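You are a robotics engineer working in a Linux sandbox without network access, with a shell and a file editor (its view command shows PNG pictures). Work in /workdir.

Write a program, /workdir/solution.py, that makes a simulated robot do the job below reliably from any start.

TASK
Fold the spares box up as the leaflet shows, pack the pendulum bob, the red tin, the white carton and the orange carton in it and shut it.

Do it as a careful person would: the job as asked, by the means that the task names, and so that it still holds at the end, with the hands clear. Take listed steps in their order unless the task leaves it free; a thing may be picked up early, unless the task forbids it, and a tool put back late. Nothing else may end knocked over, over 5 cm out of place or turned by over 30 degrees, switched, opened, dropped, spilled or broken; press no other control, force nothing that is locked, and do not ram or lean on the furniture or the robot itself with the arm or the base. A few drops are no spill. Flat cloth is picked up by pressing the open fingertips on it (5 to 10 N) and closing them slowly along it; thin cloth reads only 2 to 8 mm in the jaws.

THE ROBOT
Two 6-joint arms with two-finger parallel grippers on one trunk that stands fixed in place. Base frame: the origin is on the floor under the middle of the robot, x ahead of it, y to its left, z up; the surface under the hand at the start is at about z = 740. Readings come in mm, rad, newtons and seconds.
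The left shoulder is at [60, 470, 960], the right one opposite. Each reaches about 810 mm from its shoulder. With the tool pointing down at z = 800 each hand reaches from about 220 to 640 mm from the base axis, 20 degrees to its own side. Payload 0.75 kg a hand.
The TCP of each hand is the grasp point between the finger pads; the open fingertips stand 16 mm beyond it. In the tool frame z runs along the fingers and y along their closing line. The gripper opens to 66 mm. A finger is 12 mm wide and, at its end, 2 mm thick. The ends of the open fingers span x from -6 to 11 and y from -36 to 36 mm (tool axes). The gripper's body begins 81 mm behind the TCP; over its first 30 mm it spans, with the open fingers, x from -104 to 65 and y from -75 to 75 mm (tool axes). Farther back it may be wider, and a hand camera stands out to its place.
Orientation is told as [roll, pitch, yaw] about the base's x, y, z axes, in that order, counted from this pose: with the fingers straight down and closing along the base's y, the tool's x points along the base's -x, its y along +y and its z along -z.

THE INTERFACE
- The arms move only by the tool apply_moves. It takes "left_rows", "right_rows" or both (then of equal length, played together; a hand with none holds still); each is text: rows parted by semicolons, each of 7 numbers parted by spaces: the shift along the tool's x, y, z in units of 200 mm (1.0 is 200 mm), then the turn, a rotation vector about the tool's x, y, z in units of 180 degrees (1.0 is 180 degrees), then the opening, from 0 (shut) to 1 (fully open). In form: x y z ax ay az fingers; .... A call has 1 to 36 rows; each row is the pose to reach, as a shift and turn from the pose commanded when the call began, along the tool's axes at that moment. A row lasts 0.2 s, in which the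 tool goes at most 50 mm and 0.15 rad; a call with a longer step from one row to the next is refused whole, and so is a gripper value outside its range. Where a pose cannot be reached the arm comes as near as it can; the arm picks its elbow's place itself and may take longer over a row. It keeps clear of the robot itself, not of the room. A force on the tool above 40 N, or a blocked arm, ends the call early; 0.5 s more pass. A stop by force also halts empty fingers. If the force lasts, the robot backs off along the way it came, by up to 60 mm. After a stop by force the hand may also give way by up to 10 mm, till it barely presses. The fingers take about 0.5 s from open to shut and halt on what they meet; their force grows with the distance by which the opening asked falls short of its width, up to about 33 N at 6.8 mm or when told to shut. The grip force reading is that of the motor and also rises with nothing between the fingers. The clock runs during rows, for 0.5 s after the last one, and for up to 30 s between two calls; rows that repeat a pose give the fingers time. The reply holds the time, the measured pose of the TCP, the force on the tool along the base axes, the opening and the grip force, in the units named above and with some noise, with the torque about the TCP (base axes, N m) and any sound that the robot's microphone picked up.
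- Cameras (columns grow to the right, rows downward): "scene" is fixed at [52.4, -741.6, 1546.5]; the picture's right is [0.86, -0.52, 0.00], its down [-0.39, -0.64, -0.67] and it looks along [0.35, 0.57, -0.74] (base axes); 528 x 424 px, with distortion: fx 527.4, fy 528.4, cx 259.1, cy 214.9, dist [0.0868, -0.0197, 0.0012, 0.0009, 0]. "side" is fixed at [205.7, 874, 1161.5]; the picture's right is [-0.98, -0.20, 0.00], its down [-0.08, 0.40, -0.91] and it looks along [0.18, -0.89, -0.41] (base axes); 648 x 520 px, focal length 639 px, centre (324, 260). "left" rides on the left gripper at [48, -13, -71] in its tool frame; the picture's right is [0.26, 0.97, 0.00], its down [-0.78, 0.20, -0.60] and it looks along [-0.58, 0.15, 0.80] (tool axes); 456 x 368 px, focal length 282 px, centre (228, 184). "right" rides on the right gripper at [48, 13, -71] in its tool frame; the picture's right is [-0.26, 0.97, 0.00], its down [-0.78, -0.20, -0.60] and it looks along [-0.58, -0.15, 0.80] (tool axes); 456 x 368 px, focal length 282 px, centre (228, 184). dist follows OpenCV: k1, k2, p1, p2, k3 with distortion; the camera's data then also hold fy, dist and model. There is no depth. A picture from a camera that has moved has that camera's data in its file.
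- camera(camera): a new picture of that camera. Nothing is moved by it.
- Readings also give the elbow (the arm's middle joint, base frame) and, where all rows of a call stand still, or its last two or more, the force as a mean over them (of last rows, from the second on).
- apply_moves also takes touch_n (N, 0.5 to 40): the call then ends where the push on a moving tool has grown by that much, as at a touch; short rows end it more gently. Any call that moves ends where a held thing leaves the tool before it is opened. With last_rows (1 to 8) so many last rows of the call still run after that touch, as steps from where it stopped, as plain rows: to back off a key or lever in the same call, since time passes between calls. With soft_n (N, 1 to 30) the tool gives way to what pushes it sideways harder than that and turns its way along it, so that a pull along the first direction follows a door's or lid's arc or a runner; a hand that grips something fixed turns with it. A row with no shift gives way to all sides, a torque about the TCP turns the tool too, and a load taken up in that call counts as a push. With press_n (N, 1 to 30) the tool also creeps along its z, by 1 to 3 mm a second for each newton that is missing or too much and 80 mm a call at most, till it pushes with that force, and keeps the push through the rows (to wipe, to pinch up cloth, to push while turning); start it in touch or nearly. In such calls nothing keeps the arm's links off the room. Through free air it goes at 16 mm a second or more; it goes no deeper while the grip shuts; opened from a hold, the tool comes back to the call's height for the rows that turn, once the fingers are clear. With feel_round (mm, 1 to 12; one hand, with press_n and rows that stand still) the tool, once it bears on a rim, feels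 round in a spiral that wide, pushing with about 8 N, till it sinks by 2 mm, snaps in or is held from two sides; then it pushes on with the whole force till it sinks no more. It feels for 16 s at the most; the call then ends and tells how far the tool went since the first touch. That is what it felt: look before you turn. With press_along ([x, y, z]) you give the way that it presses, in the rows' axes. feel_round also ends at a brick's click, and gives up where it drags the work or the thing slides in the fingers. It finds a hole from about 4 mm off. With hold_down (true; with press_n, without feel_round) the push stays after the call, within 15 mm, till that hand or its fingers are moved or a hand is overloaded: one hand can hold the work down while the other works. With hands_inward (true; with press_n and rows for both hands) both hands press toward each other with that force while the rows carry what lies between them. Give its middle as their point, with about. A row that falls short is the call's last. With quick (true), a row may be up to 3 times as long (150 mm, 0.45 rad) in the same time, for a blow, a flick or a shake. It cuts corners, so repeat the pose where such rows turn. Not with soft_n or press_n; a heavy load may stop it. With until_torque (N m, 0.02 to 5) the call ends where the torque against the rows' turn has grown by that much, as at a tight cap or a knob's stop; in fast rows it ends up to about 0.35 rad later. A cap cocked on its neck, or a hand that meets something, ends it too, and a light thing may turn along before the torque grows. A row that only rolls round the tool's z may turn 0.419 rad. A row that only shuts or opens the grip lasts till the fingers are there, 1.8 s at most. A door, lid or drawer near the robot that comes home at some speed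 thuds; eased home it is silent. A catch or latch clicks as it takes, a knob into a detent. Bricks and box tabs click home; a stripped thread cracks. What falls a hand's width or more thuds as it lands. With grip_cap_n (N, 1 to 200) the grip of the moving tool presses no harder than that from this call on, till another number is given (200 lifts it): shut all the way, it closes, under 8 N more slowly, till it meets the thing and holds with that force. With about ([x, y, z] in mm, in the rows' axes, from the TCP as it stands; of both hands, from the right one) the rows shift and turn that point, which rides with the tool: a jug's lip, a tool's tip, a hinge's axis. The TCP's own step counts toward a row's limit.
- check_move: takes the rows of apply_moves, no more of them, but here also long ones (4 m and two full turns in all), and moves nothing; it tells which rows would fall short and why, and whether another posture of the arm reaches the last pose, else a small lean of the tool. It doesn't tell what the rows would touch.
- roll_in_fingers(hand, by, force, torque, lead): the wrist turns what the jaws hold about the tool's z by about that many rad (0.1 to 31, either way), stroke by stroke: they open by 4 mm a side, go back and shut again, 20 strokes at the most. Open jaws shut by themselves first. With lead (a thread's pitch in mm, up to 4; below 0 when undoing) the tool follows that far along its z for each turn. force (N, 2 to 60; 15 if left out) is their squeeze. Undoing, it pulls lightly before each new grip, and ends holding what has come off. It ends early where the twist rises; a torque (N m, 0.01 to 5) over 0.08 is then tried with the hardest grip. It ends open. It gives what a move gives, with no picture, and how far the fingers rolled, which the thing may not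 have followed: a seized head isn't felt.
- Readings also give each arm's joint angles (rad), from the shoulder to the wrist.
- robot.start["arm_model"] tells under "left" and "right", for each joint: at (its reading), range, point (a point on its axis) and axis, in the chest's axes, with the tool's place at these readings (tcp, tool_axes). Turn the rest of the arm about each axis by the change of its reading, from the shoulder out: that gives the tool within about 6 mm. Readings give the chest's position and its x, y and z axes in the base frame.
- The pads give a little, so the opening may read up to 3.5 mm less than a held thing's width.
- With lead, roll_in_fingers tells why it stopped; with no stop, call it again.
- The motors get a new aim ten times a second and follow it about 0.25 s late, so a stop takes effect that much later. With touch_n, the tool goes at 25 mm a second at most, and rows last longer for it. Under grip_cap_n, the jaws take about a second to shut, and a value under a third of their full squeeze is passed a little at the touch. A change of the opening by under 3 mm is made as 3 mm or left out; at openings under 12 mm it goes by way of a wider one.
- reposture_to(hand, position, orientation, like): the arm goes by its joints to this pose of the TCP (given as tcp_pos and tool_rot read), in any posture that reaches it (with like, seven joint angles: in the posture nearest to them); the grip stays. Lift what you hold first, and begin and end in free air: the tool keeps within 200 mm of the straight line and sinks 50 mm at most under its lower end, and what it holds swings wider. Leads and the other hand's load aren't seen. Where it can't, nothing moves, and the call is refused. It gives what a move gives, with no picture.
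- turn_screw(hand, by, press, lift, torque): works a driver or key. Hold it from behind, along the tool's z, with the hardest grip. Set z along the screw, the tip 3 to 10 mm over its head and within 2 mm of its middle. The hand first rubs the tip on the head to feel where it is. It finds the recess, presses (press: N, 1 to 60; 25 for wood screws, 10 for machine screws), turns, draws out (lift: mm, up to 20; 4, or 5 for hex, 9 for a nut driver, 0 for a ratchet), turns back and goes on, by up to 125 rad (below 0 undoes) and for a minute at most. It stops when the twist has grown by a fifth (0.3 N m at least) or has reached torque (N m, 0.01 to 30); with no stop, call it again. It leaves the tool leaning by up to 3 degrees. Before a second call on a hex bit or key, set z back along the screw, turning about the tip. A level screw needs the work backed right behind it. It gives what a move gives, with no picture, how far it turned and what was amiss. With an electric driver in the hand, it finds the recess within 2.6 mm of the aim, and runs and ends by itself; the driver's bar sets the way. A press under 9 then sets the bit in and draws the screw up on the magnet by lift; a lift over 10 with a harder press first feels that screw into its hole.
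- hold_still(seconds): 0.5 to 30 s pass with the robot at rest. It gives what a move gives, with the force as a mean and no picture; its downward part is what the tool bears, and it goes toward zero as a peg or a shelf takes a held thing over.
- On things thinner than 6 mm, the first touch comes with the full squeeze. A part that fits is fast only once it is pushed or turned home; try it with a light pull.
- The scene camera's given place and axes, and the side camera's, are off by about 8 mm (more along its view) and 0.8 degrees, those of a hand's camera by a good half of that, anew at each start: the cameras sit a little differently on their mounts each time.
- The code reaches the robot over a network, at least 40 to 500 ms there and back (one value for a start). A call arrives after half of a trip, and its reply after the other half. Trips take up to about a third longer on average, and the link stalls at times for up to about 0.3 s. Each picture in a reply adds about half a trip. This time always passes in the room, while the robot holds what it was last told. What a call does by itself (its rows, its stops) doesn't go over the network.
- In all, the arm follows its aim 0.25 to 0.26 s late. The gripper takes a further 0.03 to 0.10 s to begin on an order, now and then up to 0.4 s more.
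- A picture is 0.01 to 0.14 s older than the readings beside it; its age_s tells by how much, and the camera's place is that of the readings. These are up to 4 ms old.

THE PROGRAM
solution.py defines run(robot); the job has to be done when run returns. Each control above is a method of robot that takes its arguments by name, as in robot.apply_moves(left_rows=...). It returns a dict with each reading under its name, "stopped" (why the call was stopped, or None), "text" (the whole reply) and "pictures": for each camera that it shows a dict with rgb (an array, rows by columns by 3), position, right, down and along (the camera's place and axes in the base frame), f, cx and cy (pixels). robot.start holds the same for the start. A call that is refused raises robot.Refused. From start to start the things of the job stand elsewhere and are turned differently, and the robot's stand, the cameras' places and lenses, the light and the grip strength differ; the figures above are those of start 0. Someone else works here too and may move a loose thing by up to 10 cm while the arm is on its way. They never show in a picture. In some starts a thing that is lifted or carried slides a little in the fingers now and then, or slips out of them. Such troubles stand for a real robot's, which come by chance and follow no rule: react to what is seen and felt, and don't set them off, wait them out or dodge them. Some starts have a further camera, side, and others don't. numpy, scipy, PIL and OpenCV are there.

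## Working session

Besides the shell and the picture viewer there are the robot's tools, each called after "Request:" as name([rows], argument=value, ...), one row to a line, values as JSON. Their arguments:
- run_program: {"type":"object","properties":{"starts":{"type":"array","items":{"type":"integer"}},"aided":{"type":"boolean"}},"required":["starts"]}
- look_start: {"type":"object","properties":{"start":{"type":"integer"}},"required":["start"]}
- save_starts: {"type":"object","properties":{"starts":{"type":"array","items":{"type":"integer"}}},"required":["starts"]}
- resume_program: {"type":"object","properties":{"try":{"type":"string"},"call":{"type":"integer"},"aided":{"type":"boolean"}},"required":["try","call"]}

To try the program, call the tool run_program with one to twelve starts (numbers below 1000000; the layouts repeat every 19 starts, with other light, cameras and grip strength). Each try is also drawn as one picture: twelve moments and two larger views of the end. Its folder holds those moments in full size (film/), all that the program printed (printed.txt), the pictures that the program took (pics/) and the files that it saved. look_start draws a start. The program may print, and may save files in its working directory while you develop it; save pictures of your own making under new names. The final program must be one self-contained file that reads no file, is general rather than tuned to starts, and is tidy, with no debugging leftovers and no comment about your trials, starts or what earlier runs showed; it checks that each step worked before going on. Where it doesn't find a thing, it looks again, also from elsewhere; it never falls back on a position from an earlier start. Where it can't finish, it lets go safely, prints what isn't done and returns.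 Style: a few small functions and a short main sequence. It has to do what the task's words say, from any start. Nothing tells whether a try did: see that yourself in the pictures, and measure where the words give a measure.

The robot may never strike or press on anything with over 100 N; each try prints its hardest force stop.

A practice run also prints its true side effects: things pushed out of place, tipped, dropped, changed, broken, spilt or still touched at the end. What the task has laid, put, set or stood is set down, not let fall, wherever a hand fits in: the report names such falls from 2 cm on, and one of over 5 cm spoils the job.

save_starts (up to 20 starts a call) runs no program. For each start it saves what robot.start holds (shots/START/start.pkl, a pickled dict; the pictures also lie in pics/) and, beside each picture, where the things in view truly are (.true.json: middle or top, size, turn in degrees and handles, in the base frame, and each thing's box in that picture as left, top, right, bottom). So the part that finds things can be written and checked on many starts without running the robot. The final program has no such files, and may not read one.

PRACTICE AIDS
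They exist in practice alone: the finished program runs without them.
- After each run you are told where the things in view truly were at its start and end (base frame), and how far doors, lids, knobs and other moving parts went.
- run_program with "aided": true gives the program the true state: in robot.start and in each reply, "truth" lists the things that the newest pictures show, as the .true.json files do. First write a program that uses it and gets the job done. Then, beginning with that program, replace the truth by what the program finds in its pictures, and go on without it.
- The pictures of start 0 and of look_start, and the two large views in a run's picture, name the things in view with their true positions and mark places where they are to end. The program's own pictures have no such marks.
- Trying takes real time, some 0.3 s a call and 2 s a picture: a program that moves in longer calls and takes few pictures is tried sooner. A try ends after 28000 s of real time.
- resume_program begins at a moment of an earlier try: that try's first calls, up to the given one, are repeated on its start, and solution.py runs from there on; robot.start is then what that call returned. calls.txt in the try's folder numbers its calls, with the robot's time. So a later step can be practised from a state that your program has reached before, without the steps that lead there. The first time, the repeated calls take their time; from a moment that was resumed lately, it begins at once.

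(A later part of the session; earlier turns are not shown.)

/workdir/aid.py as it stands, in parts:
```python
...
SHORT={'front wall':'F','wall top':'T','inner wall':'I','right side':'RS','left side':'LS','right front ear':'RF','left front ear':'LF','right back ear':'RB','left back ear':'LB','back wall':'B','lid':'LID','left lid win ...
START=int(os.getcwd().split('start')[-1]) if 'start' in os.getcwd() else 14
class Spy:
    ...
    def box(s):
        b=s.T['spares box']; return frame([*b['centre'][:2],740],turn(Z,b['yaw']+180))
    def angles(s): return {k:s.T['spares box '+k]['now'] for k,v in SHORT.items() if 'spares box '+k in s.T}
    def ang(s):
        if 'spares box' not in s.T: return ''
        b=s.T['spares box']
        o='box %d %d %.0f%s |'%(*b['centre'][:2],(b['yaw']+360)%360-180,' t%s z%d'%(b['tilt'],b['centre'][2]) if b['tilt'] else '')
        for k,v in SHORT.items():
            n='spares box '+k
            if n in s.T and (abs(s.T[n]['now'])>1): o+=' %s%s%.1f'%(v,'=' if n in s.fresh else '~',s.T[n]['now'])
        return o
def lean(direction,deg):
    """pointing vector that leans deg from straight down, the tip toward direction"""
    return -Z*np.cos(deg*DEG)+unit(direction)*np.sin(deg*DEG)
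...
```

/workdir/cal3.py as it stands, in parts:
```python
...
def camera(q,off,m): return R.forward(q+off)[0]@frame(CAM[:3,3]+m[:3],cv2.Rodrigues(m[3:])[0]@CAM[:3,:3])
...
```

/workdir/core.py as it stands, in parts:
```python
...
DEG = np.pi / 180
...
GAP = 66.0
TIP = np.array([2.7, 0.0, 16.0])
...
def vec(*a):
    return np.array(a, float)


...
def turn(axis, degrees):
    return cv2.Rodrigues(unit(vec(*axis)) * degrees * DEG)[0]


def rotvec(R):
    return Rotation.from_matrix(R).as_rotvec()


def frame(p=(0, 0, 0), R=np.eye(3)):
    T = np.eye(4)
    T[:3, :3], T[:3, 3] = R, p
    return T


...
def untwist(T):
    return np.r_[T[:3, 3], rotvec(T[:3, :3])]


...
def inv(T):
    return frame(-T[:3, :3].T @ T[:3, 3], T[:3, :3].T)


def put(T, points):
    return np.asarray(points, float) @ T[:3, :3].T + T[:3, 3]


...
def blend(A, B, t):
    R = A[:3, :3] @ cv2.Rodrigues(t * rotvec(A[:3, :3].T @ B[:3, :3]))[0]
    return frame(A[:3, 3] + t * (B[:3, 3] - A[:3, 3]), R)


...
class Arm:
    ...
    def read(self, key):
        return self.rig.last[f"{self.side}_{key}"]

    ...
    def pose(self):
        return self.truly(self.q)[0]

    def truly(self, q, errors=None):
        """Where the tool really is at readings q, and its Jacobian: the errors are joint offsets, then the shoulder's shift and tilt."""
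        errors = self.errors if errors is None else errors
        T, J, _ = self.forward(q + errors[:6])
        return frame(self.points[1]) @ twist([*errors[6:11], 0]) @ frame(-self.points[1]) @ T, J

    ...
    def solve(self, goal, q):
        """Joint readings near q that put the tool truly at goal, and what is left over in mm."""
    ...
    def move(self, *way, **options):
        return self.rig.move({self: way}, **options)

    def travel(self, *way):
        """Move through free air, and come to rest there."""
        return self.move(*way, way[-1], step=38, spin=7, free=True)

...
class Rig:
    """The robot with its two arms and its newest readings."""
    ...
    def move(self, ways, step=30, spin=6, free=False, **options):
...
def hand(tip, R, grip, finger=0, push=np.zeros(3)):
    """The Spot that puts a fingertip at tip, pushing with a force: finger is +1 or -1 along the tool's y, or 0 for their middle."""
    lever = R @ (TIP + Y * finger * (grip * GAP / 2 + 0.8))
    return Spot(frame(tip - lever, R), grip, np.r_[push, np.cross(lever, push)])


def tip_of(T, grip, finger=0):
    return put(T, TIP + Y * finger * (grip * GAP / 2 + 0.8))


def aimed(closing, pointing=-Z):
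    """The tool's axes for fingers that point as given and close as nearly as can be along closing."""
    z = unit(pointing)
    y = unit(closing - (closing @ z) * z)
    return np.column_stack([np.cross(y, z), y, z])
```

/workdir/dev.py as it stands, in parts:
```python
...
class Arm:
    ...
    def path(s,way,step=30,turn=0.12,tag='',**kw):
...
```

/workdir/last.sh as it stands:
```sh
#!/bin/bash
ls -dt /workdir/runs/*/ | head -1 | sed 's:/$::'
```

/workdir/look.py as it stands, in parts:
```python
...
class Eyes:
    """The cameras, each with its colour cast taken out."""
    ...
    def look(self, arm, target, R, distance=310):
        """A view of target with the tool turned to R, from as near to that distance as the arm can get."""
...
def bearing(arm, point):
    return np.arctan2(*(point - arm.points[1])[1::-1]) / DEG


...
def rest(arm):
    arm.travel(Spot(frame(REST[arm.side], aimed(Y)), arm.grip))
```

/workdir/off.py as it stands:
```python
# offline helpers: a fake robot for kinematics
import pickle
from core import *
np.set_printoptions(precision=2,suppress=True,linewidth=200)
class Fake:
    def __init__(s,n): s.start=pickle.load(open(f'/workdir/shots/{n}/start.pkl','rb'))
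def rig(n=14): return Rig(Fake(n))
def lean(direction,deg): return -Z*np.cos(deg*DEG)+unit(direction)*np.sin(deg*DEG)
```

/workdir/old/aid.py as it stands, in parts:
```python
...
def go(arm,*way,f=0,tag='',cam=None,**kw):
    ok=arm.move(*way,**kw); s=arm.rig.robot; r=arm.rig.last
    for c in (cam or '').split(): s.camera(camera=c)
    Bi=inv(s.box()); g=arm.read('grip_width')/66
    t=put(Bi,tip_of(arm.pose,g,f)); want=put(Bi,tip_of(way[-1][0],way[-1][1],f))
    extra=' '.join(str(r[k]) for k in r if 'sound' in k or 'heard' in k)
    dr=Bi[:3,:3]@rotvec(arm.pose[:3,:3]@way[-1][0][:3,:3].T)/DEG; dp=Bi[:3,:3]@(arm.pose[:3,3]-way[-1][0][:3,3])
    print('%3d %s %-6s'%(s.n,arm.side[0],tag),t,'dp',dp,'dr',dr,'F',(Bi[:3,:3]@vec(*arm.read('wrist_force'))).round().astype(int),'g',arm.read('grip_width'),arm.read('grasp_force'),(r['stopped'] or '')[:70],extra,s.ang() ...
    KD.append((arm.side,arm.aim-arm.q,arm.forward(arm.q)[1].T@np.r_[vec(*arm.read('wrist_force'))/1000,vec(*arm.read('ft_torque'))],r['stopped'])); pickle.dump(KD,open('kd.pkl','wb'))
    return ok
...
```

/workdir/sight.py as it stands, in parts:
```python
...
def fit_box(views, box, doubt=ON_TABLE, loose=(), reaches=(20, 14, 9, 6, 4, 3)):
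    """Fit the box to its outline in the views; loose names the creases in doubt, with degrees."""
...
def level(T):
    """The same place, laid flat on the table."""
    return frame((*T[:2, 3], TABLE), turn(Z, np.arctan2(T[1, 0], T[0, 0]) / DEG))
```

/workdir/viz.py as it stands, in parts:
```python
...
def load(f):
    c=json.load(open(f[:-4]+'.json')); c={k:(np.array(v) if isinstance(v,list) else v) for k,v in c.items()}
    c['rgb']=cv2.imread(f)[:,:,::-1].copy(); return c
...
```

View /workdir/v/a.png

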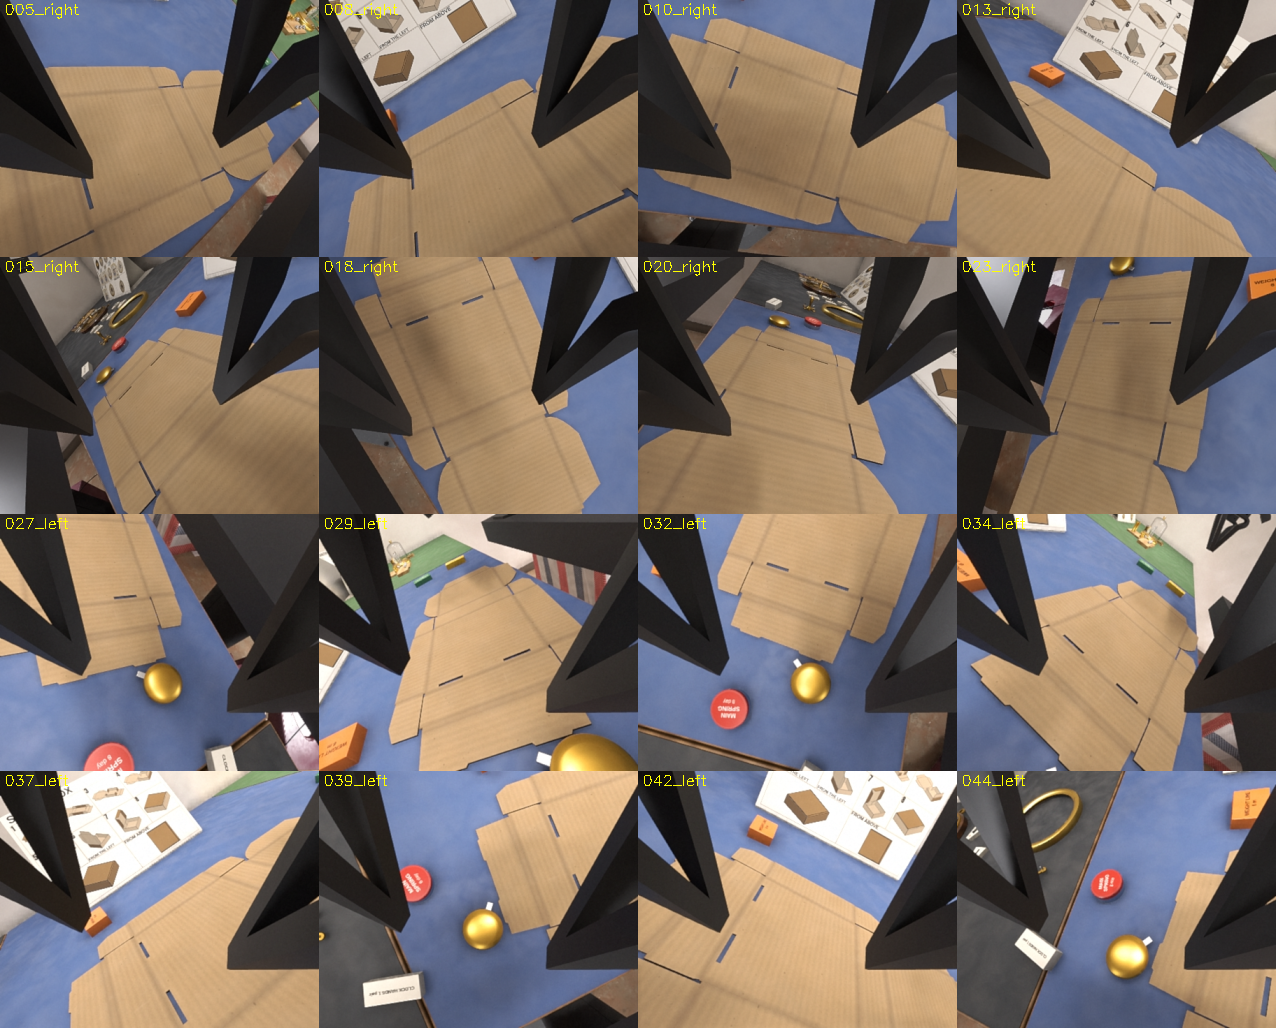

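```bash
cd /workdir; cat > t_cal.py <<'E'
from aid import *
from off import Fake
D=pickle.load(open('runs/025_start14/cal.pkl','rb')); rig=Rig(Fake(14)); R=rig.right
old=np.r_[vec(-.55,.29,-.03,1.95,3.87,-2.48)*DEG,12.9,-4,1.7,.4*DEG,-.05*DEG,np.zeros(6)]
B0=pickle.load(open('runs/021_start14/fit.pkl','rb'))[0]['B']
print(B0)
R.errors=D['errors']['right']; B=D['box']
for p,cl,t in (((100,0,0),-X,0),((-100,0,0),-X,0),((100,-230,0),-X,0),((0,-310,0),Y,0),((0,160,0),Y,0),((80,0,0),-X,35)):
    sp=hand(put(B,p),aimed(B[:3,:3]@cl,lean(B[:3,0],t)),1); q,m=R.solve(sp.T,R.q)
    a=inv(B)@R.truly(q)[0]; b=inv(B0)@R.truly(q,old)[0]
    print(p,put(a,TIP)-put(b,TIP),rotvec(a[:3,:3]@b[:3,:3].T)/DEG)
E
python3 t_cal.py
```

```text
[[   0.99    0.16    0.    365.  ]
 [  -0.16    0.99    0.   -130.  ]
 [   0.      0.      1.    740.  ]
 [   0.      0.      0.      1.  ]]
(100, 0, 0) [-0.75  0.26  0.24] [ 0.03 -0.04  0.12]
(-100, 0, 0) [-0.98 -0.02  0.16] [ 0.06 -0.02  0.14]
(100, -230, 0) [ 0.76  0.1  -0.2 ] [ 0.01 -0.02  0.14]
(0, -310, 0) [ 1.31 -0.4  -0.45] [ 0.02 -0.01  0.15]
(0, 160, 0) [-1.86 -0.49  0.59] [ 0.05 -0.04  0.1 ]
(80, 0, 0) [-0.34  0.62  0.48] [ 0.17 -0.19  0.05]
```

```bash
cd /workdir; cat >> aid.py <<'E'
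class Dev:
    """state for experiments; saved at checkpoints so that resume_program can pick it up"""
    def __init__(d,s,resume=None,cal='/workdir/runs/025_start%d/cal.pkl'):
        d.s=s; d.rig=Rig(s) if not resume else None
        if resume:
            tr,n=resume; S=pickle.load(open(f'/workdir/runs/{tr}/state_{n}.pkl','rb'))
            now=s.start; s.start=S['start']; d.rig=Rig(s); d.eyes=Eyes(d.rig); d.rig.last=now if 'left_tcp_pos' in now else S['last']; s.n=n; s.T={**S['T'],**s.T}
            for a in (d.rig.left,d.rig.right): a.__dict__.update(S[a.side])
            d.box=Box(S['box'],S['angles']); d.G=S['G']
        else:
            D=pickle.load(open(cal%START,'rb')); d.eyes=Eyes(d.rig)
            for a in (d.rig.left,d.rig.right): a.errors=D['errors'][a.side]
            d.box=Box(D['box']); d.G=D['box']@inv(D['true'])
        d.L,d.R=d.rig.left,d.rig.right
    def save(d,tag=''):
        S=dict(start=d.s.start,last=d.rig.last,T=d.s.T,box=d.box.T,angles=d.box.angles,G=d.G)
        for a in (d.L,d.R): S[a.side]={k:getattr(a,k) for k in ('errors','aim','wanted','sense','load','grip')}
        pickle.dump(S,open(f'state_{d.s.n}.pkl','wb')); print('== saved',d.s.n,tag)
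    def go(d,arm,*way,f=0,tag='',cam=None,**kw):
        ok=arm.move(*way,**kw); d.show(arm,way[-1],f,tag,cam); return ok
    def show(d,arm,want,f=0,tag='',cam=None):
        s=d.s; r=d.rig.last
        for c in (cam or '').split(): s.camera(camera=c)
        Bi=inv(d.box.T); t=put(Bi,tip_of(arm.pose,arm.read('grip_width')/66,f))
        extra=' '.join(str(r[k]) for k in r if 'sound' in k or 'heard' in k)
        dr=Bi[:3,:3]@rotvec(arm.pose[:3,:3]@want.T[:3,:3].T)/DEG; dp=Bi[:3,:3]@(arm.pose[:3,3]-want.T[:3,3])
        print('%3d %s %-6s'%(s.n,arm.side[0],tag),t,'dp',dp,'dr',dr,'F',(Bi[:3,:3]@vec(*arm.read('wrist_force'))).round().astype(int),'g',arm.read('grip_width'),arm.read('grasp_force'),(r['stopped'] or '')[:70],extra,s.ang(),flush=True)
    def track(d,arm=None,target=(0,-20,0),yaws=(-35,35),pitch=20):
        """vision for the pose, truth for the creases"""
        arm=arm or d.R; T=d.G@d.s.box(); t=put(T,target)
        V=[d.eyes.look(arm,t,turn(Z,bearing(arm,t)+y)@turn(Y,pitch)@aimed(Y),330) for y in yaws]
        T=d.G@d.s.box(); A=d.s.angles()
        fit=fit_box([v for v in V if v],Box(T,A),loose={k:3 for k in A if abs(A[k])>1},reaches=(8,5,3))
        d.box=Box(level(fit.box.T),A)
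        print('%3d track'%d.s.n,untwist(inv(T)@fit.box.T)*vec(1,1,1,57,57,57),sum(fit.matched.values()),{SHORT[k]:round(float(fit.box.angles[k]-A[k]),1) for k in A if abs(A[k])>1},d.s.ang())
        return V
E
cat > solution.py <<'E'
import sys; sys.path.insert(0,'/workdir')
from aid import *
def drag(d,arm,at,closing,goal,w=50,press=12):
    B=d.box.T; R0=aimed(B[:3,:3]@closing); g=w/GAP
    M=lambda t: blend(B,goal,t)@inv(B)
    sp=lambda t,z,F: hand(put(M(t)@B,(*at,z)),M(t)[:3,:3]@R0,g,0,-Z*F)
    arm.travel(sp(0,60,0)); d.go(arm,sp(0,8,0),sp(0,2.5,0),sp(0,2.5,press),step=10,tag='press')
    d.go(arm,sp(1,2.5,press),sp(1,2.5,press),step=15,spin=4,tag='drag')
    d.go(arm,sp(1,2.5,0),sp(1,40,0),tag='up')
    d.track()
@guard
def run(s):
    d=Dev(s); R=d.R; rest(d.L)
    drag(d,R,(0,0),-X,frame((385,-160,740),turn(Z,-9)))
    drag(d,R,(0,0),-X,frame((385,-160,740),turn(Z,5)),w=66)
    drag(d,R,(111,-112),Y,frame((385,-160,740),turn(Z,10)),w=45)
    drag(d,R,(111,-112),Y,frame((385,-160,740),turn(Z,-10)),w=45,press=7)
    drag(d,R,(111,-112),Y,frame((385,-135,740),turn(Z,0)),w=45,press=7)
    d.save()
E
```

```text
(no output)
```

Request:
run_program(starts=[14], aided=true)

```text
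start 14: the program ran to its end; ended at 75 s after 41 calls; force stops 0; side effects: none; picture: runs/026_start14/film.png
truly, at the start (base frame, mm): spares box middle [365.0, -130.0, 741.0], turned 171.0 degrees; pendulum bob middle [343.0, 99.0, 749.0], turned -134.0 degrees; spares box inside top [365.0, -131.0, 743.0], turned 171.0 degrees; red tin middle [439.0, 160.0, 749.0], turned 12.0 degrees; white carton middle [322.0, 244.0, 749.0], turned 73.0 degrees; orange carton middle [583.0, -30.0, 750.0], turned -1.0 degrees; spares box right side middle [255.0, -112.0, 741.0], turned to 0.0 degrees (shut 90.0, open 0.0); spares box back wall middle [348.0, -240.0, 741.0], turned to -0.0 degrees (shut 90.0, open 0.0); spares box front wall middle [382.0, -20.0, 741.0], turned to -0.0 degrees (shut 90.0, open 0.0); spares box right back ear middle [238.0, -222.0, 741.0], turned to 0.0 degrees (shut 90.0, open 0.0); spares box left side middle [475.0, -147.0, 741.0], turned to 0.0 degrees (shut 90.0, open 0.0); spares box right front ear middle [273.0, -1.0, 741.0], turned to -0.0 degrees (shut 90.0, open 0.0); spares box wall top middle [387.0, 8.0, 741.0], turned to -0.0 degrees (shut 90.0, open 0.0); spares box left back ear middle [458.0, -256.0, 741.0], turned to 0.0 degrees (shut 90.0, open 0.0); spares box inner wall middle [391.0, 35.0, 741.0], turned to 0.0 degrees (shut 90.0, open 0.0); spares box left front ear middle [492.0, -36.0, 741.0], turned to -0.0 degrees (shut 90.0, open 0.0)
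truly, at the end (base frame, mm): spares box middle [397.0, -143.0, 741.0], turned -179.0 degrees; pendulum bob middle [343.0, 99.0, 749.0], turned -134.0 degrees; spares box inside top [397.0, -145.0, 743.0], turned -179.0 degrees; red tin middle [439.0, 160.0, 749.0], turned 12.0 degrees; white carton middle [322.0, 244.0, 749.0], turned 73.0 degrees; orange carton middle [583.0, -30.0, 750.0], turned -1.0 degrees; pendulum spider middle [452.0, 330.0, 765.0], turned -92.0 degrees; spares box back wall middle [399.0, -254.0, 742.0], turned to 0.0 degrees (shut 90.0, open 0.0); spares box right back ear middle [288.0, -255.0, 742.0], turned to 0.1 degrees (shut 90.0, open 0.0); spares box right side middle [286.0, -145.0, 742.0], turned to 0.1 degrees (shut 90.0, open 0.0); spares box lid middle [401.0, -360.0, 742.0], turned to -0.0 degrees (shut 90.0, open 0.0); spares box right lid wing middle [300.0, -365.0, 742.0], turned to 0.0 degrees (shut 90.0, open 0.0); spares box left back ear middle [510.0, -252.0, 742.0], turned to 0.0 degrees (shut 90.0, open 0.0); spares box left side middle [508.0, -141.0, 741.0], turned to -0.0 degrees (shut 90.0, open 0.0); spares box front wall middle [395.0, -32.0, 742.0], turned to -0.0 degrees (shut 90.0, open 0.0); spares box right front ear middle [284.0, -32.0, 742.0], turned to 0.0 degrees (shut 90.0, open 0.0)
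truly, parts that move: spares box right side turns from 90 (shut) to 0 (open) degrees: 0 at the start, 0 to 0.1 on the way, 0.1 at the end; spares box back wall turns from 90 (shut) to 0 (open) degrees: -0 at the start, -0 to 0.1 on the way, 0 at the end; spares box front wall turns from 90 (shut) to 0 (open) degrees: -0 at the start, -0 to 0.1 on the way, -0 at the end; spares box right back ear turns from 90 (shut) to 0 (open) degrees: 0 at the start, 0 to 0.1 on the way, 0.1 at the end; spares box left side turns from 90 (shut) to 0 (open) degrees: 0 at the start, 0 to 0.1 on the way, -0 at the end; spares box right front ear turns from 90 (shut) to 0 (open) degrees: -0 at the start, -0 to -0 on the way, 0 at the end; spares box wall top turns from 90 (shut) to 0 (open) degrees: -0 at the start, -0 to -0 on the way, -0 at the end; spares box left back ear turns from 90 (shut) to 0 (open) degrees: 0 at the start, 0 to 0.1 on the way, 0 at the end
```

```bash
cd /workdir; cat $(./last.sh)/log.txt
```

```text
  3 r press  [ 1.1 -1.3  3. ] dp [ 1.  -1.3  0.5] dr [-0.  -0.2  0.5] F [-1 -1 18] g 51.0 0.7   box 365 -130 -9 |
  4 r drag   [ 22.6 -19.5   3.6] dp [-8.3  5.4  1.1] dr [0.1 0.  1.3] F [1 6 6] g 51.0 0.0   box 380 -147 -10 |
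  5 r up     [ 31.8 -26.3  38.1] dp [ 1.  -1.3 -1.9] dr [-0.1  0.2  0.4] F [-2 -1 -7] g 51.0 0.0   box 381 -148 -10 |
  9 track [-0.4  0.   0.4  0.   0.   0.3] 433 {} box 381 -148 -10 |
 11 r press  [ 1.  -0.1  3.4] dp [ 1.  -0.2  0.9] dr [ 0.3  0.1 -0.5] F [ 0  1 19] g 65.3 0.1   box 381 -148 -10 |
 12 r drag   [ 5.9 -6.1  3.4] dp [-6.7  3.4  0.9] dr [ 0.2  0.3 -0.3] F [-4  1 10] g 65.1 0.0   box 385 -146 -10 |
 13 r up     [ 11.3 -10.3  36.3] dp [-1.2 -0.7 -3.7] dr [-0.1  0.5 -0. ] F [-1 -1 -8] g 65.6 0.1   box 387 -146 -10 |
 17 track [-0.3 -0.5  0.5 -0.  -0.   0.4] 445 {} box 387 -146 -10 |
 19 r press  [ 110.4 -113.9    2.6] dp [-0.6 -1.8  0.1] dr [-0.3  0.1  0.1] F [-5 -4 22] g 46.2 0.0   box 388 -146 -10 |
 20 r drag   [150.  -83.9   2.6] dp [-0.  -5.6  0. ] dr [-0.5  0.6  0. ] F [-15 -13  24] g 45.9 0.0   box 398 -152 6 |
 21 r up     [148.2 -78.7  32.8] dp [-1.7 -0.3 -7.3] dr [-0.7  0.8  0.6] F [-1 -1 -7] g 46.4 0.1   box 399 -151 7 |
 25 track [-0.5 -1.1 -0.3 -0.  -0.  -0.4] 426 {} box 399 -151 7 |
 27 r press  [ 109.5 -112.4    2.8] dp [-1.5 -0.3  0.3] dr [-0.3  0.   0.2] F [-2  0 14] g 46.2 0.0   box 400 -151 7 |
 28 r drag   [  68.9 -140.     3.4] dp [0.1 4.4 0.9] dr [-0.  -0.5  0.5] F [13  6  2] g 43.7 0.1   box 386 -162 -2 |
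 29 r up     [  66.5 -143.5   37.9] dp [-2.1  1.  -2.1] dr [-0.3  0.2  0. ] F [-1  1 -8] g 43.7 0.1   box 386 -162 -2 |
 33 track [-0.7 -0.1  0.1  0.  -0.   0.3] 401 {} box 386 -162 -2 |
 35 r press  [ 110.2 -114.     2.7] dp [-0.8 -1.9  0.2] dr [-0.3  0.1 -0. ] F [ 3  1 15] g 43.5 0.1   box 386 -162 -2 |
 36 r drag   [125.8 -92.4   2.7] dp [  4.9 -13.1   0.2] dr [-0.7 -0.1 -0.8] F [-11 -11  14] g 45.4 0.0   box 397 -145 1 |
 37 r up     [119.9 -79.9  36. ] dp [-0.9 -0.5 -4. ] dr [-0.8  0.3  0.1] F [-1  0 -7] g 46.2 0.1   box 397 -143 1 |
 41 track [-0.5 -0.7 -0.1  0.  -0.  -0. ] 425 {} box 397 -143 1 |
== saved 41 
```

```bash
cd /workdir; cat > fold.py <<'E'
from aid import *
def crease_frame(box,name):
    """x out from the crease, z up, at the crease's foot"""
    p=PANELS[name]; out=np.cross(p.axis,Z)*-1
    out=np.cross(Z,p.axis)
    return frame((*p.crease,0),np.column_stack([out,np.cross(Z,out),Z]))
def cycle(dv,arm,name,L,along=0,phi0=0,phi1=40,e=0,d=10,sg=-1,press=22,cap=14,rate=8,inward=0,flat=None,**kw):
    H=dv.box.T@crease_frame(dv.box,name); H=H@frame((0,along,0)); out=H[:3,0]; f=-sg
    print('---',name,'phi',phi0,phi1,'e',e,'d',d,'press',press,'cap',cap,'rate',rate,'in',inward,kw)
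    def at(tilt,w,z=2.6,push=press,h=0): return hand(put(H,(-d,0,z)),aimed(sg*out,lean(out,tilt)),max(w-1.6,0)/GAP,f,-Z*push-out*h)
    def geo(phi):
        E=vec(d+L*np.cos(phi*DEG),L*np.sin(phi*DEG)-3); r=np.linalg.norm(E)
        return (np.arctan2(E[1],E[0])-np.arcsin(e/r))/DEG,np.sqrt(r*r-e*e)
    shut=lambda sp: sp._replace(grip=0)
    G=lambda *w,**k: dv.go(arm,*w,f=f,**k)
    a0,w0=geo(phi0); a0=max(a0,-3.6) if phi0 else -3.6; wide=min(67.6,w0+9)
    arm.move(at(a0,wide,75,0),at(a0,wide,75,0),free=True,grip_cap_n=cap)
    G(at(a0,wide,10,0),at(a0,wide,2.6,0),at(a0,wide),step=12,tag='press')
    G(at(a0,w0-2,h=inward),*[shut(at(a0,w0-2,h=inward))]*3,step=2,tag='pinch')
    way=[geo(p) for p in np.linspace(phi0,phi1,int(np.ceil((phi1-phi0)*0.8/rate))+1)[1:]]
    if flat is not None:
        way=[geo(p) for p in np.linspace(phi0,phi0+15,3)[1:]]; a,w=way[-1]; wf=d*np.cos(flat*DEG)+2.5
        way+=[(a+(flat-a)*t,w+(wf-w)*t) for t in np.linspace(0,1,8)[1:]]+[(flat,wf)]*2
    G(*[shut(at(a,w,h=inward)) for a,w in way],spin=30,tag='roll',cam=arm.side,**kw)
    a,w=way[-1]; w=arm.read('grip_width')+1.6
    G(shut(at(a,w,push=0)),shut(at(a,w,6,push=0)),at(a,min(67,w+16),6,0),at(a,min(67,w+16),6,0),tag='open')
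    up=hand(put(H,(-d,0,6))-lean(out,a)*70,aimed(sg*out,lean(out,a)),arm.grip,f)
    G(up,tag='away',cam=arm.side)
E
cat > solution.py <<'E'
import sys; sys.path.insert(0,'/workdir')
from fold import *
@guard
def run(s):
    d=Dev(s,('026_start14',41)); R=d.R
    cycle(d,R,'left side',49.5,sg=-1); d.track()
    cycle(d,R,'right side',49.5,sg=1,cap=20,inward=8); d.track()
    cycle(d,R,'left lid wing',42,along=-230,sg=-1,d=14,rate=14,quick=True); d.track()
    cycle(d,R,'right lid wing',42,along=230,sg=1,d=14,cap=20,inward=8,rate=14,quick=True); d.track()
    d.save()
E
```

```text
(no output)
```

Request:
resume_program(try="026_start14", call=41, aided=true)

```text
start 14: the program ran to its end; ended at 164 s after 48 calls; force stops 2, the hardest at 40 N; side effects: none; picture: runs/027_start14/film.png
truly, at the start (base frame, mm): spares box middle [365.0, -130.0, 741.0], turned 171.0 degrees; pendulum bob middle [343.0, 99.0, 749.0], turned -134.0 degrees; spares box inside top [365.0, -131.0, 743.0], turned 171.0 degrees; red tin middle [439.0, 160.0, 749.0], turned 12.0 degrees; white carton middle [322.0, 244.0, 749.0], turned 73.0 degrees; orange carton middle [583.0, -30.0, 750.0], turned -1.0 degrees; spares box right side middle [255.0, -112.0, 741.0], turned to 0.0 degrees (shut 90.0, open 0.0); spares box back wall middle [348.0, -240.0, 741.0], turned to -0.0 degrees (shut 90.0, open 0.0); spares box front wall middle [382.0, -20.0, 741.0], turned to -0.0 degrees (shut 90.0, open 0.0); spares box right back ear middle [238.0, -222.0, 741.0], turned to 0.0 degrees (shut 90.0, open 0.0); spares box left side middle [475.0, -147.0, 741.0], turned to 0.0 degrees (shut 90.0, open 0.0); spares box right front ear middle [273.0, -1.0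, 741.0], turned to -0.0 degrees (shut 90.0, open 0.0); spares box wall top middle [387.0, 8.0, 741.0], turned to -0.0 degrees (shut 90.0, open 0.0); spares box left back ear middle [458.0, -256.0, 741.0], turned to 0.0 degrees (shut 90.0, open 0.0); spares box inner wall middle [391.0, 35.0, 741.0], turned to 0.0 degrees (shut 90.0, open 0.0); spares box left front ear middle [492.0, -36.0, 741.0], turned to -0.0 degrees (shut 90.0, open 0.0)
truly, at the end (base frame, mm): spares box middle [410.0, -142.0, 742.0], turned 179.0 degrees; pendulum bob middle [343.0, 99.0, 749.0], turned -134.0 degrees; spares box inside top [410.0, -144.0, 743.0], turned 179.0 degrees; red tin middle [439.0, 160.0, 749.0], turned 12.0 degrees; white carton middle [322.0, 244.0, 749.0], turned 73.0 degrees; orange carton middle [583.0, -30.0, 750.0], turned -1.0 degrees; pendulum spider middle [452.0, 330.0, 765.0], turned -92.0 degrees; spares box back wall middle [408.0, -253.0, 742.0], turned to -0.1 degrees (shut 90.0, open 0.0); spares box right back ear middle [298.0, -252.0, 744.0], turned to 0.2 degrees (shut 90.0, open 0.0); spares box right side middle [299.0, -141.0, 744.0], turned to 5.4 degrees (shut 90.0, open 0.0); spares box right lid wing middle [306.0, -361.0, 744.0], turned to 7.0 degrees (shut 90.0, open 0.0); spares box lid middle [407.0, -359.0, 741.0], turned to 0.1 degrees (shut 90.0, open 0.0); spares box left back ear middle [519.0, -254.0, 744.0], turned to 0.1 degrees (shut 90.0, open 0.0); spares box left side middle [521.0, -144.0, 743.0], turned to 4.5 degrees (shut 90.0, open 0.0); spares box front wall middle [411.0, -31.0, 742.0], turned to 0.0 degrees (shut 90.0, open 0.0); spares box right front ear middle [300.0, -28.0, 744.0], turned to 0.2 degrees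 (shut 90.0, open 0.0)
truly, parts that move: spares box right side turns from 90 (shut) to 0 (open) degrees: 0 at the start, 0 to 5.4 on the way, 5.4 at the end; spares box back wall turns from 90 (shut) to 0 (open) degrees: -0 at the start, -0.1 to 0.1 on the way, -0.1 at the end; spares box front wall turns from 90 (shut) to 0 (open) degrees: -0 at the start, -0 to 0.2 on the way, 0 at the end; spares box right back ear turns from 90 (shut) to 0 (open) degrees: 0 at the start, 0 to 0.2 on the way, 0.2 at the end; spares box left side turns from 90 (shut) to 0 (open) degrees: 0 at the start, 0 to 4.5 on the way, 4.5 at the end; spares box right front ear turns from 90 (shut) to 0 (open) degrees: -0 at the start, -0 to 0.2 on the way, 0.2 at the end; spares box wall top turns from 90 (shut) to 0 (open) degrees: -0 at the start, -0 to 0.1 on the way, 0.1 at the end; spares box left back ear turns from 90 (shut) to 0 (open) degrees: 0 at the start, 0 to 0.1 on the way, 0.1 at the end
```

```bash
cd /workdir; cat $(./last.sh)/log.txt; tail -3 runs/026_start14/calls.txt | cut -c1-200
```

```text
--- left side phi 0 40 e 0 d 10 press 22 cap 14 rate 8 in 0 {}
 43 r press  [78.4  1.3  3.2] dp [1.  1.3 1.1] dr [ 0.1 -0.7 -0.1] F [-3 -2 29] g 64.5 0.1   box 397 -143 1 |
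 44 r pinch  [79.3  1.2  3.3] dp [2.3 1.1 1.2] dr [ 0.6 -1.   0.1] F [10  8 15] g 55.6 12.1   box 398 -143 1 |
 46 r roll   [81.3 -0.7  3.8] dp [-7.5 -0.6 -6.5] dr [-0.1  0.8 -0.4] F [3 5 8] g 24.8 0.1   box 398 -143 0 | LS=4.4
 47 r open   [76.5 -1.4  6.9] dp [-0.3 -1.4  0.8] dr [-0.1 -0.4  0. ] F [-5 -5  2] g 40.5 0.0   box 396 -144 0 | LS=4.4
 49 r away   [39.1 -0.1 64.3] dp [-1.4 -0.  -1.8] dr [-0.2  0.2  0.1] F [ 9 10 -7] g 40.5 0.0   box 396 -144 0 | LS=4.4
 53 track [-0.9  0.1 -0.  -0.  -0.1 -0. ] 391 {'LS': -0.1} box 396 -144 0 | LS=4.4
--- right side phi 0 40 e 0 d 10 press 22 cap 20 rate 8 in 8 {}
 55 r press  [-75.9   1.1   5.2] dp [0.7 0.9 2.4] dr [ 0.3 -0.3  0.3] F [ 2  3 32] g 65.6 0.0   box 396 -144 0 | LS=4.4
 56 r pinch  [-88.1   1.7   3.9] dp [-9.2  1.1  1.7] dr [-0.8  0.5  1.6] F [1 1 2] g 51.3 0.3 stopped in row 4 (right hand): the force on the tool passed its limit   box 395 -143 0 | LS=4.4
 58 r roll   [-84.1  -5.6   4.5] dp [ 11.9  -5.9 -10. ] dr [ 0.6 -2.1 -0.8] F [-1  4  9] g 7.6 0.2   box 406 -151 0 | RS=3.5 LS=4.4
 59 r open   [-78.1  -2.2   4.8] dp [-1.7 -2.2 -1.1] dr [ 0.1  0.2 -0.6] F [12 10 -5] g 24.0 0.1   box 412 -148 -1 | RS=4.8 LS=4.4
 61 r away   [-43.1  -2.4  63.1] dp [-2.7 -2.4 -2.8] dr [-0.1  0.5 -0.2] F [-1  0 -7] g 24.0 0.1   box 411 -148 -1 | RS=5.1 LS=4.4
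 65 track [-0.4 -0.4 -0.2  0.1 -0.   0.4] 340 {'RS': -0.0, 'LS': 0.5} box 411 -148 -1 | RS=5.1 LS=4.4
--- left lid wing phi 0 40 e 0 d 14 press 22 cap 14 rate 14 in 0 {'quick': True}
 67 r press  [  68.6 -229.7    2.9] dp [-0.2  0.4  0.6] dr [-0.2 -0.3  0.1] F [-5 -1 28] g 62.1 0.1   box 411 -148 -1 | RS~5.1 LS=4.4
 68 r pinch  [  72.7 -229.8    2.2] dp [3.7 0.3 0.2] dr [-0.2 -1.3  0.1] F [10  1 12] g 51.0 11.6   box 412 -148 -1 | RS~5.1 LS=4.5
 70 r roll   [  79.9 -232.5    6. ] dp [-9.7 -2.3 -7.9] dr [-0.6  1.6 -0.2] F [1 1 2] g 0.8 0.0   box 413 -149 -1 | RS~5.1 LS=4.5
 71 r open   [  69.2 -228.6    9.4] dp [1.3 1.5 3.5] dr [-0.3 -0.3  0.4] F [-2  0 -1] g 17.3 0.0   box 408 -145 -3 | RS~5.1 LS=4.5
 73 r away   [  34.2 -229.6   66.9] dp [-1.2  0.5 -1.1] dr [-0.2  0.5  0.5] F [10  2 -6] g 17.3 0.0   box 408 -145 -3 | RS~5.1 LS=4.5
 77 track [-0.6 -1.4 -0.   0.   0.   0.4] 349 {'RS': 1.6, 'LS': 1.0} box 408 -145 -3 | RS=5.4 LS=4.5
--- right lid wing phi 0 40 e 0 d 14 press 22 cap 20 rate 14 in 8 {'quick': True}
 79 r press  [ -68.2 -229.7    4.5] dp [0.2 0.3 1.8] dr [ 0.1 -0.2 -0.1] F [ 0  1 28] g 62.4 0.0   box 408 -145 -3 | RS=5.4 LS~4.5
 80 r pinch  [ -72.5 -229.5    3.5] dp [-4.2  0.6  1.1] dr [-0.3  0.4 -0. ] F [6 3 4] g 52.1 0.1 stopped in row 4 (right hand): the force on the tool passed its limit   box 409 -145 -3 | RS=5.4 LS~4.5
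 82 r roll   [ -84.4 -233.1    5.3] dp [ 5.4 -3.3 -8.7] dr [ 0.4 -2.1 -0.1] F [-6 -1  5] g 0.0 7.6   box 412 -147 -3 | RS=5.4 LS~4.5 RW=7.2
 83 r open   [ -73.8 -231.5    3.8] dp [-5.6 -1.6 -2.2] dr [ 0.1  0.5 -0.3] F [10  3 -7] g 15.9 0.1   box 410 -142 -1 | RS=5.4 LS~4.5 RW=7.0
 85 r away   [ -41.  -232.    65.4] dp [-5.1 -1.9 -2.7] dr [-0.   0.6  0.2] F [ 0 -1 -8] g 15.9 0.0   box 410 -142 -1 | RS=5.4 LS~4.5 RW=7.0
 89 track [-0.5 -1.   0.  -0.  -0.   0.3] 349 {'RS': 0.4, 'LS': 1.0, 'RW': -0.1} box 410 -142 -1 | RS=5.4 LS=4.5 RW=7.0
== saved 89 
39 72.2 s camera
40 75.1 s apply_moves
41 75.2 s camera
```

```bash
cd /workdir; cat >> fold.py <<'E'
def lift(dv,arm,name,L,along=0,phi1=40,d0=15,d1=3,sg=-1,press=18,squeeze=5.5,rows=4,inward=0,tilt=-4,pre=2,**kw):
    H=dv.box.T@crease_frame(dv.box,name); H=H@frame((0,along,0)); out=H[:3,0]; f=-sg
    print('---',name,'phi',phi1,'d',d0,d1,'press',press,'sq',squeeze,'rows',rows,'in',inward,'tilt',tilt,kw)
    def at(tilt,w,d,z=2.6,push=press,h=0,sq=0): return hand(put(H,(-d,0,z)),aimed(sg*out,lean(out,tilt)),max(w-1.6,0)/GAP,f,-Z*push-out*h)._replace(grip=max(w-1.6-sq,0)/GAP)
    def geo(phi,d):
        E=vec(d+L*np.cos(phi*DEG),L*np.sin(phi*DEG)-3); return np.arctan2(E[1],E[0])/DEG,np.linalg.norm(E),d
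    G=lambda *w,**k: dv.go(arm,*w,f=f,**k)
    wide=min(67.6,d0+L+4)
    arm.move(at(tilt,wide,d0,75,0),at(tilt,wide,d0,75,0),free=True,grip_cap_n=200)
    G(at(tilt,wide,d0,10,0),at(tilt,wide,d0,2.6,0),at(tilt,wide,d0),step=12,tag='press')
    way=[at(tilt,d0+L,d0,h=inward,sq=squeeze)]*pre+[at(*geo(phi1*t,d0+(d1-d0)*t),h=inward,sq=squeeze) for t in np.arange(1,rows+1)/rows]
    G(*way,spin=30,tag='roll',cam=arm.side,**kw)
    a,w,d=geo(phi1,d1)
    G(at(a,w,d,push=0,sq=squeeze),at(a,min(67,w+14),d+3,7,0),at(a,min(67,w+14),d+3,7,0),tag='open')
    up=hand(put(H,(-d-3,0,7))-lean(out,a)*70,aimed(sg*out,lean(out,a)),arm.grip,f)
    G(up,tag='away',cam=arm.side)
E
cat > solution.py <<'E'
import sys; sys.path.insert(0,'/workdir')
from fold import *
@guard
def run(s):
    d=Dev(s,('026_start14',41)); R=d.R
    lift(d,R,'left side',49.5,sg=-1,rows=5); d.track()
    lift(d,R,'right side',49.5,sg=1,rows=5,inward=4); d.track()
    lift(d,R,'left lid wing',42,along=-230,sg=-1,d0=20,rows=5); d.track()
    lift(d,R,'right lid wing',42,along=230,sg=1,d0=20,rows=5,tilt=-5); d.track()
    lift(d,R,'lid flap',41.3,sg=-1,d0=20,rows=5,inward=4); d.track()
E
```

```text
(no output)
```

Request:
resume_program(try="026_start14", call=41, aided=true)

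```text
start 14: the program ran to its end; ended at 132 s after 36 calls; force stops 1, the hardest at 40 N; side effects: none; picture: runs/028_start14/film.png
truly, at the start (base frame, mm): spares box middle [365.0, -130.0, 741.0], turned 171.0 degrees; pendulum bob middle [343.0, 99.0, 749.0], turned -134.0 degrees; spares box inside top [365.0, -131.0, 743.0], turned 171.0 degrees; red tin middle [439.0, 160.0, 749.0], turned 12.0 degrees; white carton middle [322.0, 244.0, 749.0], turned 73.0 degrees; orange carton middle [583.0, -30.0, 750.0], turned -1.0 degrees; spares box right side middle [255.0, -112.0, 741.0], turned to 0.0 degrees (shut 90.0, open 0.0); spares box back wall middle [348.0, -240.0, 741.0], turned to -0.0 degrees (shut 90.0, open 0.0); spares box front wall middle [382.0, -20.0, 741.0], turned to -0.0 degrees (shut 90.0, open 0.0); spares box right back ear middle [238.0, -222.0, 741.0], turned to 0.0 degrees (shut 90.0, open 0.0); spares box left side middle [475.0, -147.0, 741.0], turned to 0.0 degrees (shut 90.0, open 0.0); spares box right front ear middle [273.0, -1.0, 741.0], turned to -0.0 degrees (shut 90.0, open 0.0); spares box wall top middle [387.0, 8.0, 741.0], turned to -0.0 degrees (shut 90.0, open 0.0); spares box left back ear middle [458.0, -256.0, 741.0], turned to 0.0 degrees (shut 90.0, open 0.0); spares box inner wall middle [391.0, 35.0, 741.0], turned to 0.0 degrees (shut 90.0, open 0.0); spares box left front ear middle [492.0, -36.0, 741.0], turned to -0.0 degrees (shut 90.0, open 0.0)
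truly, at the end (base frame, mm): spares box middle [393.0, -143.0, 742.0], turned 179.0 degrees; pendulum bob middle [343.0, 99.0, 749.0], turned -134.0 degrees; spares box inside top [393.0, -145.0, 743.0], turned 179.0 degrees; red tin middle [439.0, 160.0, 749.0], turned 12.0 degrees; white carton middle [322.0, 244.0, 749.0], turned 73.0 degrees; orange carton middle [583.0, -30.0, 750.0], turned -1.0 degrees; spares box right lid wing middle [289.0, -362.0, 742.0], turned to 0.3 degrees (shut 90.0, open 0.0); spares box lid middle [391.0, -360.0, 741.0], turned to 0.1 degrees (shut 90.0, open 0.0); spares box right back ear middle [281.0, -252.0, 742.0], turned to 0.2 degrees (shut 90.0, open 0.0); spares box lid flap middle [389.0, -462.0, 742.0], turned to 0.3 degrees (shut 90.0, open 0.0); spares box back wall middle [392.0, -254.0, 742.0], turned to -0.1 degrees (shut 90.0, open 0.0); spares box left lid wing middle [491.0, -365.0, 742.0], turned to 0.8 degrees (shut 90.0, open 0.0); pendulum spider middle [452.0, 330.0, 765.0], turned -92.0 degrees; spares box right side middle [282.0, -142.0, 742.0], turned to 0.4 degrees (shut 90.0, open 0.0); spares box left back ear middle [503.0, -255.0, 742.0], turned to 0.2 degrees (shut 90.0, open 0.0); yellow carton middle [310.0, -635.0, 750.0], turned -10.0 degrees
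truly, parts that move: spares box right side turns from 90 (shut) to 0 (open) degrees: 0 at the start, 0 to 0.4 on the way, 0.4 at the end; spares box back wall turns from 90 (shut) to 0 (open) degrees: -0 at the start, -0.1 to 0.2 on the way, -0.1 at the end; spares box front wall turns from 90 (shut) to 0 (open) degrees: -0 at the start, -0 to 1 on the way, 0.6 at the end; spares box right back ear turns from 90 (shut) to 0 (open) degrees: 0 at the start, 0 to 0.2 on the way, 0.2 at the end; spares box left side turns from 90 (shut) to 0 (open) degrees: 0 at the start, 0 to 0.1 on the way, 0.1 at the end; spares box right front ear turns from 90 (shut) to 0 (open) degrees: -0 at the start, -0 to 0.5 on the way, 0.5 at the end; spares box wall top turns from 90 (shut) to 0 (open) degrees: -0 at the start, -0 to 0.1 on the way, 0 at the end; spares box left back ear turns from 90 (shut) to 0 (open) degrees: 0 at the start, 0 to 0.2 on the way, 0.2 at the end
```

```bash
cd /workdir; cat $(./last.sh)/log.txt | grep -v track
```

```text
--- left side phi 40 d 15 3 press 18 sq 5.5 rows 5 in 0 tilt -4 {}
 43 r press  [75.5 -1.2  2.9] dp [ 3.  -1.1  0.9] dr [-0.5 -1.  -0. ] F [ 3  2 24] g 64.5 0.0   box 397 -143 1 |
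 45 r roll   [84.5 -1.6  3.5] dp [-0.5 -1.9 -0.4] dr [ 0.2  0.4 -1.1] F [ 3  4 12] g 44.3 0.2   box 395 -143 1 |
 46 r open   [82.3  0.2  7.8] dp [1.9 0.3 0.9] dr [-0.2 -0.   0.1] F [-1 -1 -6] g 62.9 0.1   box 390 -144 1 |
 48 r away   [40.8 -0.9 63.1] dp [ 0.8 -0.6 -1.1] dr [-0.5 -0.   0.1] F [ 8 10 -7] g 62.9 0.2   box 390 -144 1 |
--- right side phi 40 d 15 3 press 18 sq 5.5 rows 5 in 4 tilt -4 {}
 54 r press  [-70.7  -0.8   6.1] dp [ 1.1 -0.7  3.4] dr [ 0.2 -0.3 -0.2] F [ 1  1 29] g 65.3 0.0   box 390 -144 1 |
 56 r roll   [-81.3   0.5   3.4] dp [ 3.6  0.4 -1. ] dr [ 0.3 -1.5 -0.4] F [-12  -9  27] g 43.2 0.1   box 394 -143 1 |
 57 r open   [-81.4   0.2   4.7] dp [-0.9  0.4 -2.1] dr [-0.1  0.3 -0.5] F [10  9 -8] g 62.9 0.1   box 396 -143 0 |
 59 r away   [-40.   -0.8  61.9] dp [-0.1 -0.7 -2.2] dr [-0.2 -0.2 -0. ] F [-1  0 -7] g 62.9 0.0   box 396 -143 0 |
--- left lid wing phi 40 d 20 3 press 18 sq 5.5 rows 5 in 0 tilt -4 {}
 65 r press  [  62.5 -230.4    3.7] dp [-0.9 -0.2  1.2] dr [-0.4 -0.   0.1] F [-1 -2 24] g 61.6 0.1   box 396 -143 1 |
 67 r roll   [  73.6 -230.3    4.1] dp [-4.2 -0.1 -1.4] dr [-0.5  8.7 -0.2] F [-1  3  9] g 35.4 0.1   box 394 -143 -1 |
 68 r open   [  76.8 -231.3    8.1] dp [ 4.4 -1.  -1.1] dr [-0.7  7.6 -0.1] F [ 0  0 -4] g 54.8 0.2   box 393 -143 -1 |
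 70 r away   [  44.3 -227.6   68.9] dp [10.7  2.5  2.4] dr [0.  6.1 0.6] F [10  3 -6] g 54.8 0.0   box 393 -143 -1 |
--- right lid wing phi 40 d 20 3 press 18 sq 5.5 rows 5 in 0 tilt -5 {}
 76 r press  [ -61.5 -229.7    6.4] dp [0.1 0.3 3.8] dr [0.  0.  0.1] F [1 0 2] g 65.1 0.8 stopped in row 9 (right hand): the force on the tool passed its limit   box 393 -143 -1 |
^^^^^^^^^^^^^^^^^^^^^^^^^^^^^^^^^^^^^^^^^^^^^^^^^^
  File "/workdir/fold.py", line 40, in lift
    G(*way,spin=30,tag='roll',cam=arm.side,**kw)
    ~^^^^^^^^^^^^^^^^^^^^^^^^^^^^^^^^^^^^^^^^^^^
  File "/workdir/fold.py", line 35, in <lambda>
    G=lambda *w,**k: dv.go(arm,*w,f=f,**k)
                     ~~~~~^^^^^^^^^^^^^^^^
  File "/workdir/aid.py", line 58, in go
    ok=arm.move(*way,**kw); d.show(arm,way[-1],f,tag,cam); return ok
  File "/workdir/core.py", line 169, in move
    return self.rig.move({self: way}, **options)
           ~~~~~~~~~~~~~^^^^^^^^^^^^^^^^^^^^^^^^
  File "/workdir/core.py", line 199, in move
    self.last = self.robot.apply_moves(**{f"{arm.side}_rows": arm.text(rows) for arm, rows in part.items()}, **options)
                ~~~~~~~~~~~~~~~~~~~~~~^^^^^^^^^^^^^^^^^^^^^^^^^^^^^^^^^^^^^^^^^^^^^^^^^^^^^^^^^^^^^^^^^^^^^^^^^^^^^^^^^
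  File "/workdir/aid.py", line 16, in g
    r=f(**kw); s.n+=1; s.note(r); return r
           ~~~~~~~~~~~~^^
Refused: row 8 steps farther than a row can; nothing moved
```

```bash
cd /workdir; cat >> fold.py <<'E'
def creep(dv,arm,name,L,along=0,d=10,sg=-1,press=18,cap=10,tilt=-3.6,a1=6,pitch=0,yaw=0,n=7):
    H=dv.box.T@crease_frame(dv.box,name); H=H@frame((0,along,0)); out=H[:3,0]; f=-sg; s=dv.s
    def at(tilt,w,z=2.6,push=press): return hand(put(H,(-d,0,z)),turn(out,pitch)@turn(Z,yaw)@aimed(sg*out,lean(out,tilt)),max(w-1.6,0)/GAP,f,-Z*push)
    shut=lambda sp: sp._replace(grip=0)
    w0=(d+L)/np.cos(yaw*DEG); wide=min(67.6,w0+7)
    arm.move(at(tilt,wide,40,0),at(tilt,wide,40,0),free=True,grip_cap_n=cap)
    arm.move(at(tilt,wide,10,0),at(tilt,wide,2.6,0),at(tilt,wide),step=12)
    arm.move(at(tilt,w0-1),*[shut(at(tilt,w0-1))]*3,step=2)
    Bi=inv(H); tips=lambda:[put(Bi,tip_of(arm.pose,arm.read('grip_width')/66,k))[[0,2]] for k in (f,-f)]
    o='%s d%d p%d cap%d t%.1f pi%d y%d | %s %s g %.1f %.1f |'%(SHORT[name],d,press,cap,tilt,pitch,yaw,*tips(),arm.read('grip_width'),arm.read('grasp_force'))
    arm.move(shut(at(a1,w0-1)),spin=5); t0=dv.rig.last['time_s']
    o+=' %s %s g %.1f %.1f |'%(*tips(),arm.read('grip_width'),arm.read('grasp_force'))
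    for k in range(n):
        s.camera(camera=arm.side); a=s.angles()[name]; o+=' %.1f'%a
        if a<1: break
        dv.rig.last=s.hold_still(seconds=0.5)
    print(o,'| %.1fs g %.1f %.1f'%(dv.rig.last['time_s']-t0,arm.read('grip_width'),arm.read('grasp_force')))
    w=arm.read('grip_width')+1.6
    arm.move(shut(at(a1,w,push=0)),shut(at(a1,w,8,0)),at(a1,wide,10,0),at(0,wide,40,0),free=True)
    dv.track(quiet=True,yaws=(0,))
E
sed -i 's/def track(d,arm=None,target=(0,-20,0),yaws=(-35,35),pitch=20):/def track(d,arm=None,target=(0,-20,0),yaws=(-35,35),pitch=20,quiet=False):/; s/        print(.%3d track/        if not quiet: print('"'"'%3d track/' aid.py
cat > solution.py <<'E'
import sys; sys.path.insert(0,'/workdir')
from fold import *
@guard
def run(s):
    d=Dev(s,('026_start14',41)); R=d.R
    for cap in (6,9,12,16): creep(d,R,'left side',49.5,cap=cap)
    creep(d,R,'left side',49.5,cap=9,tilt=-5.5)
    creep(d,R,'left side',49.5,cap=9,pitch=15)
    creep(d,R,'left side',49.5,cap=9,pitch=-15)
    creep(d,R,'left side',49.5,cap=9,yaw=15)
    for cap in (6,9,12): creep(d,R,'right side',49.5,cap=cap,sg=1)
E
```

```text
(no output)
```

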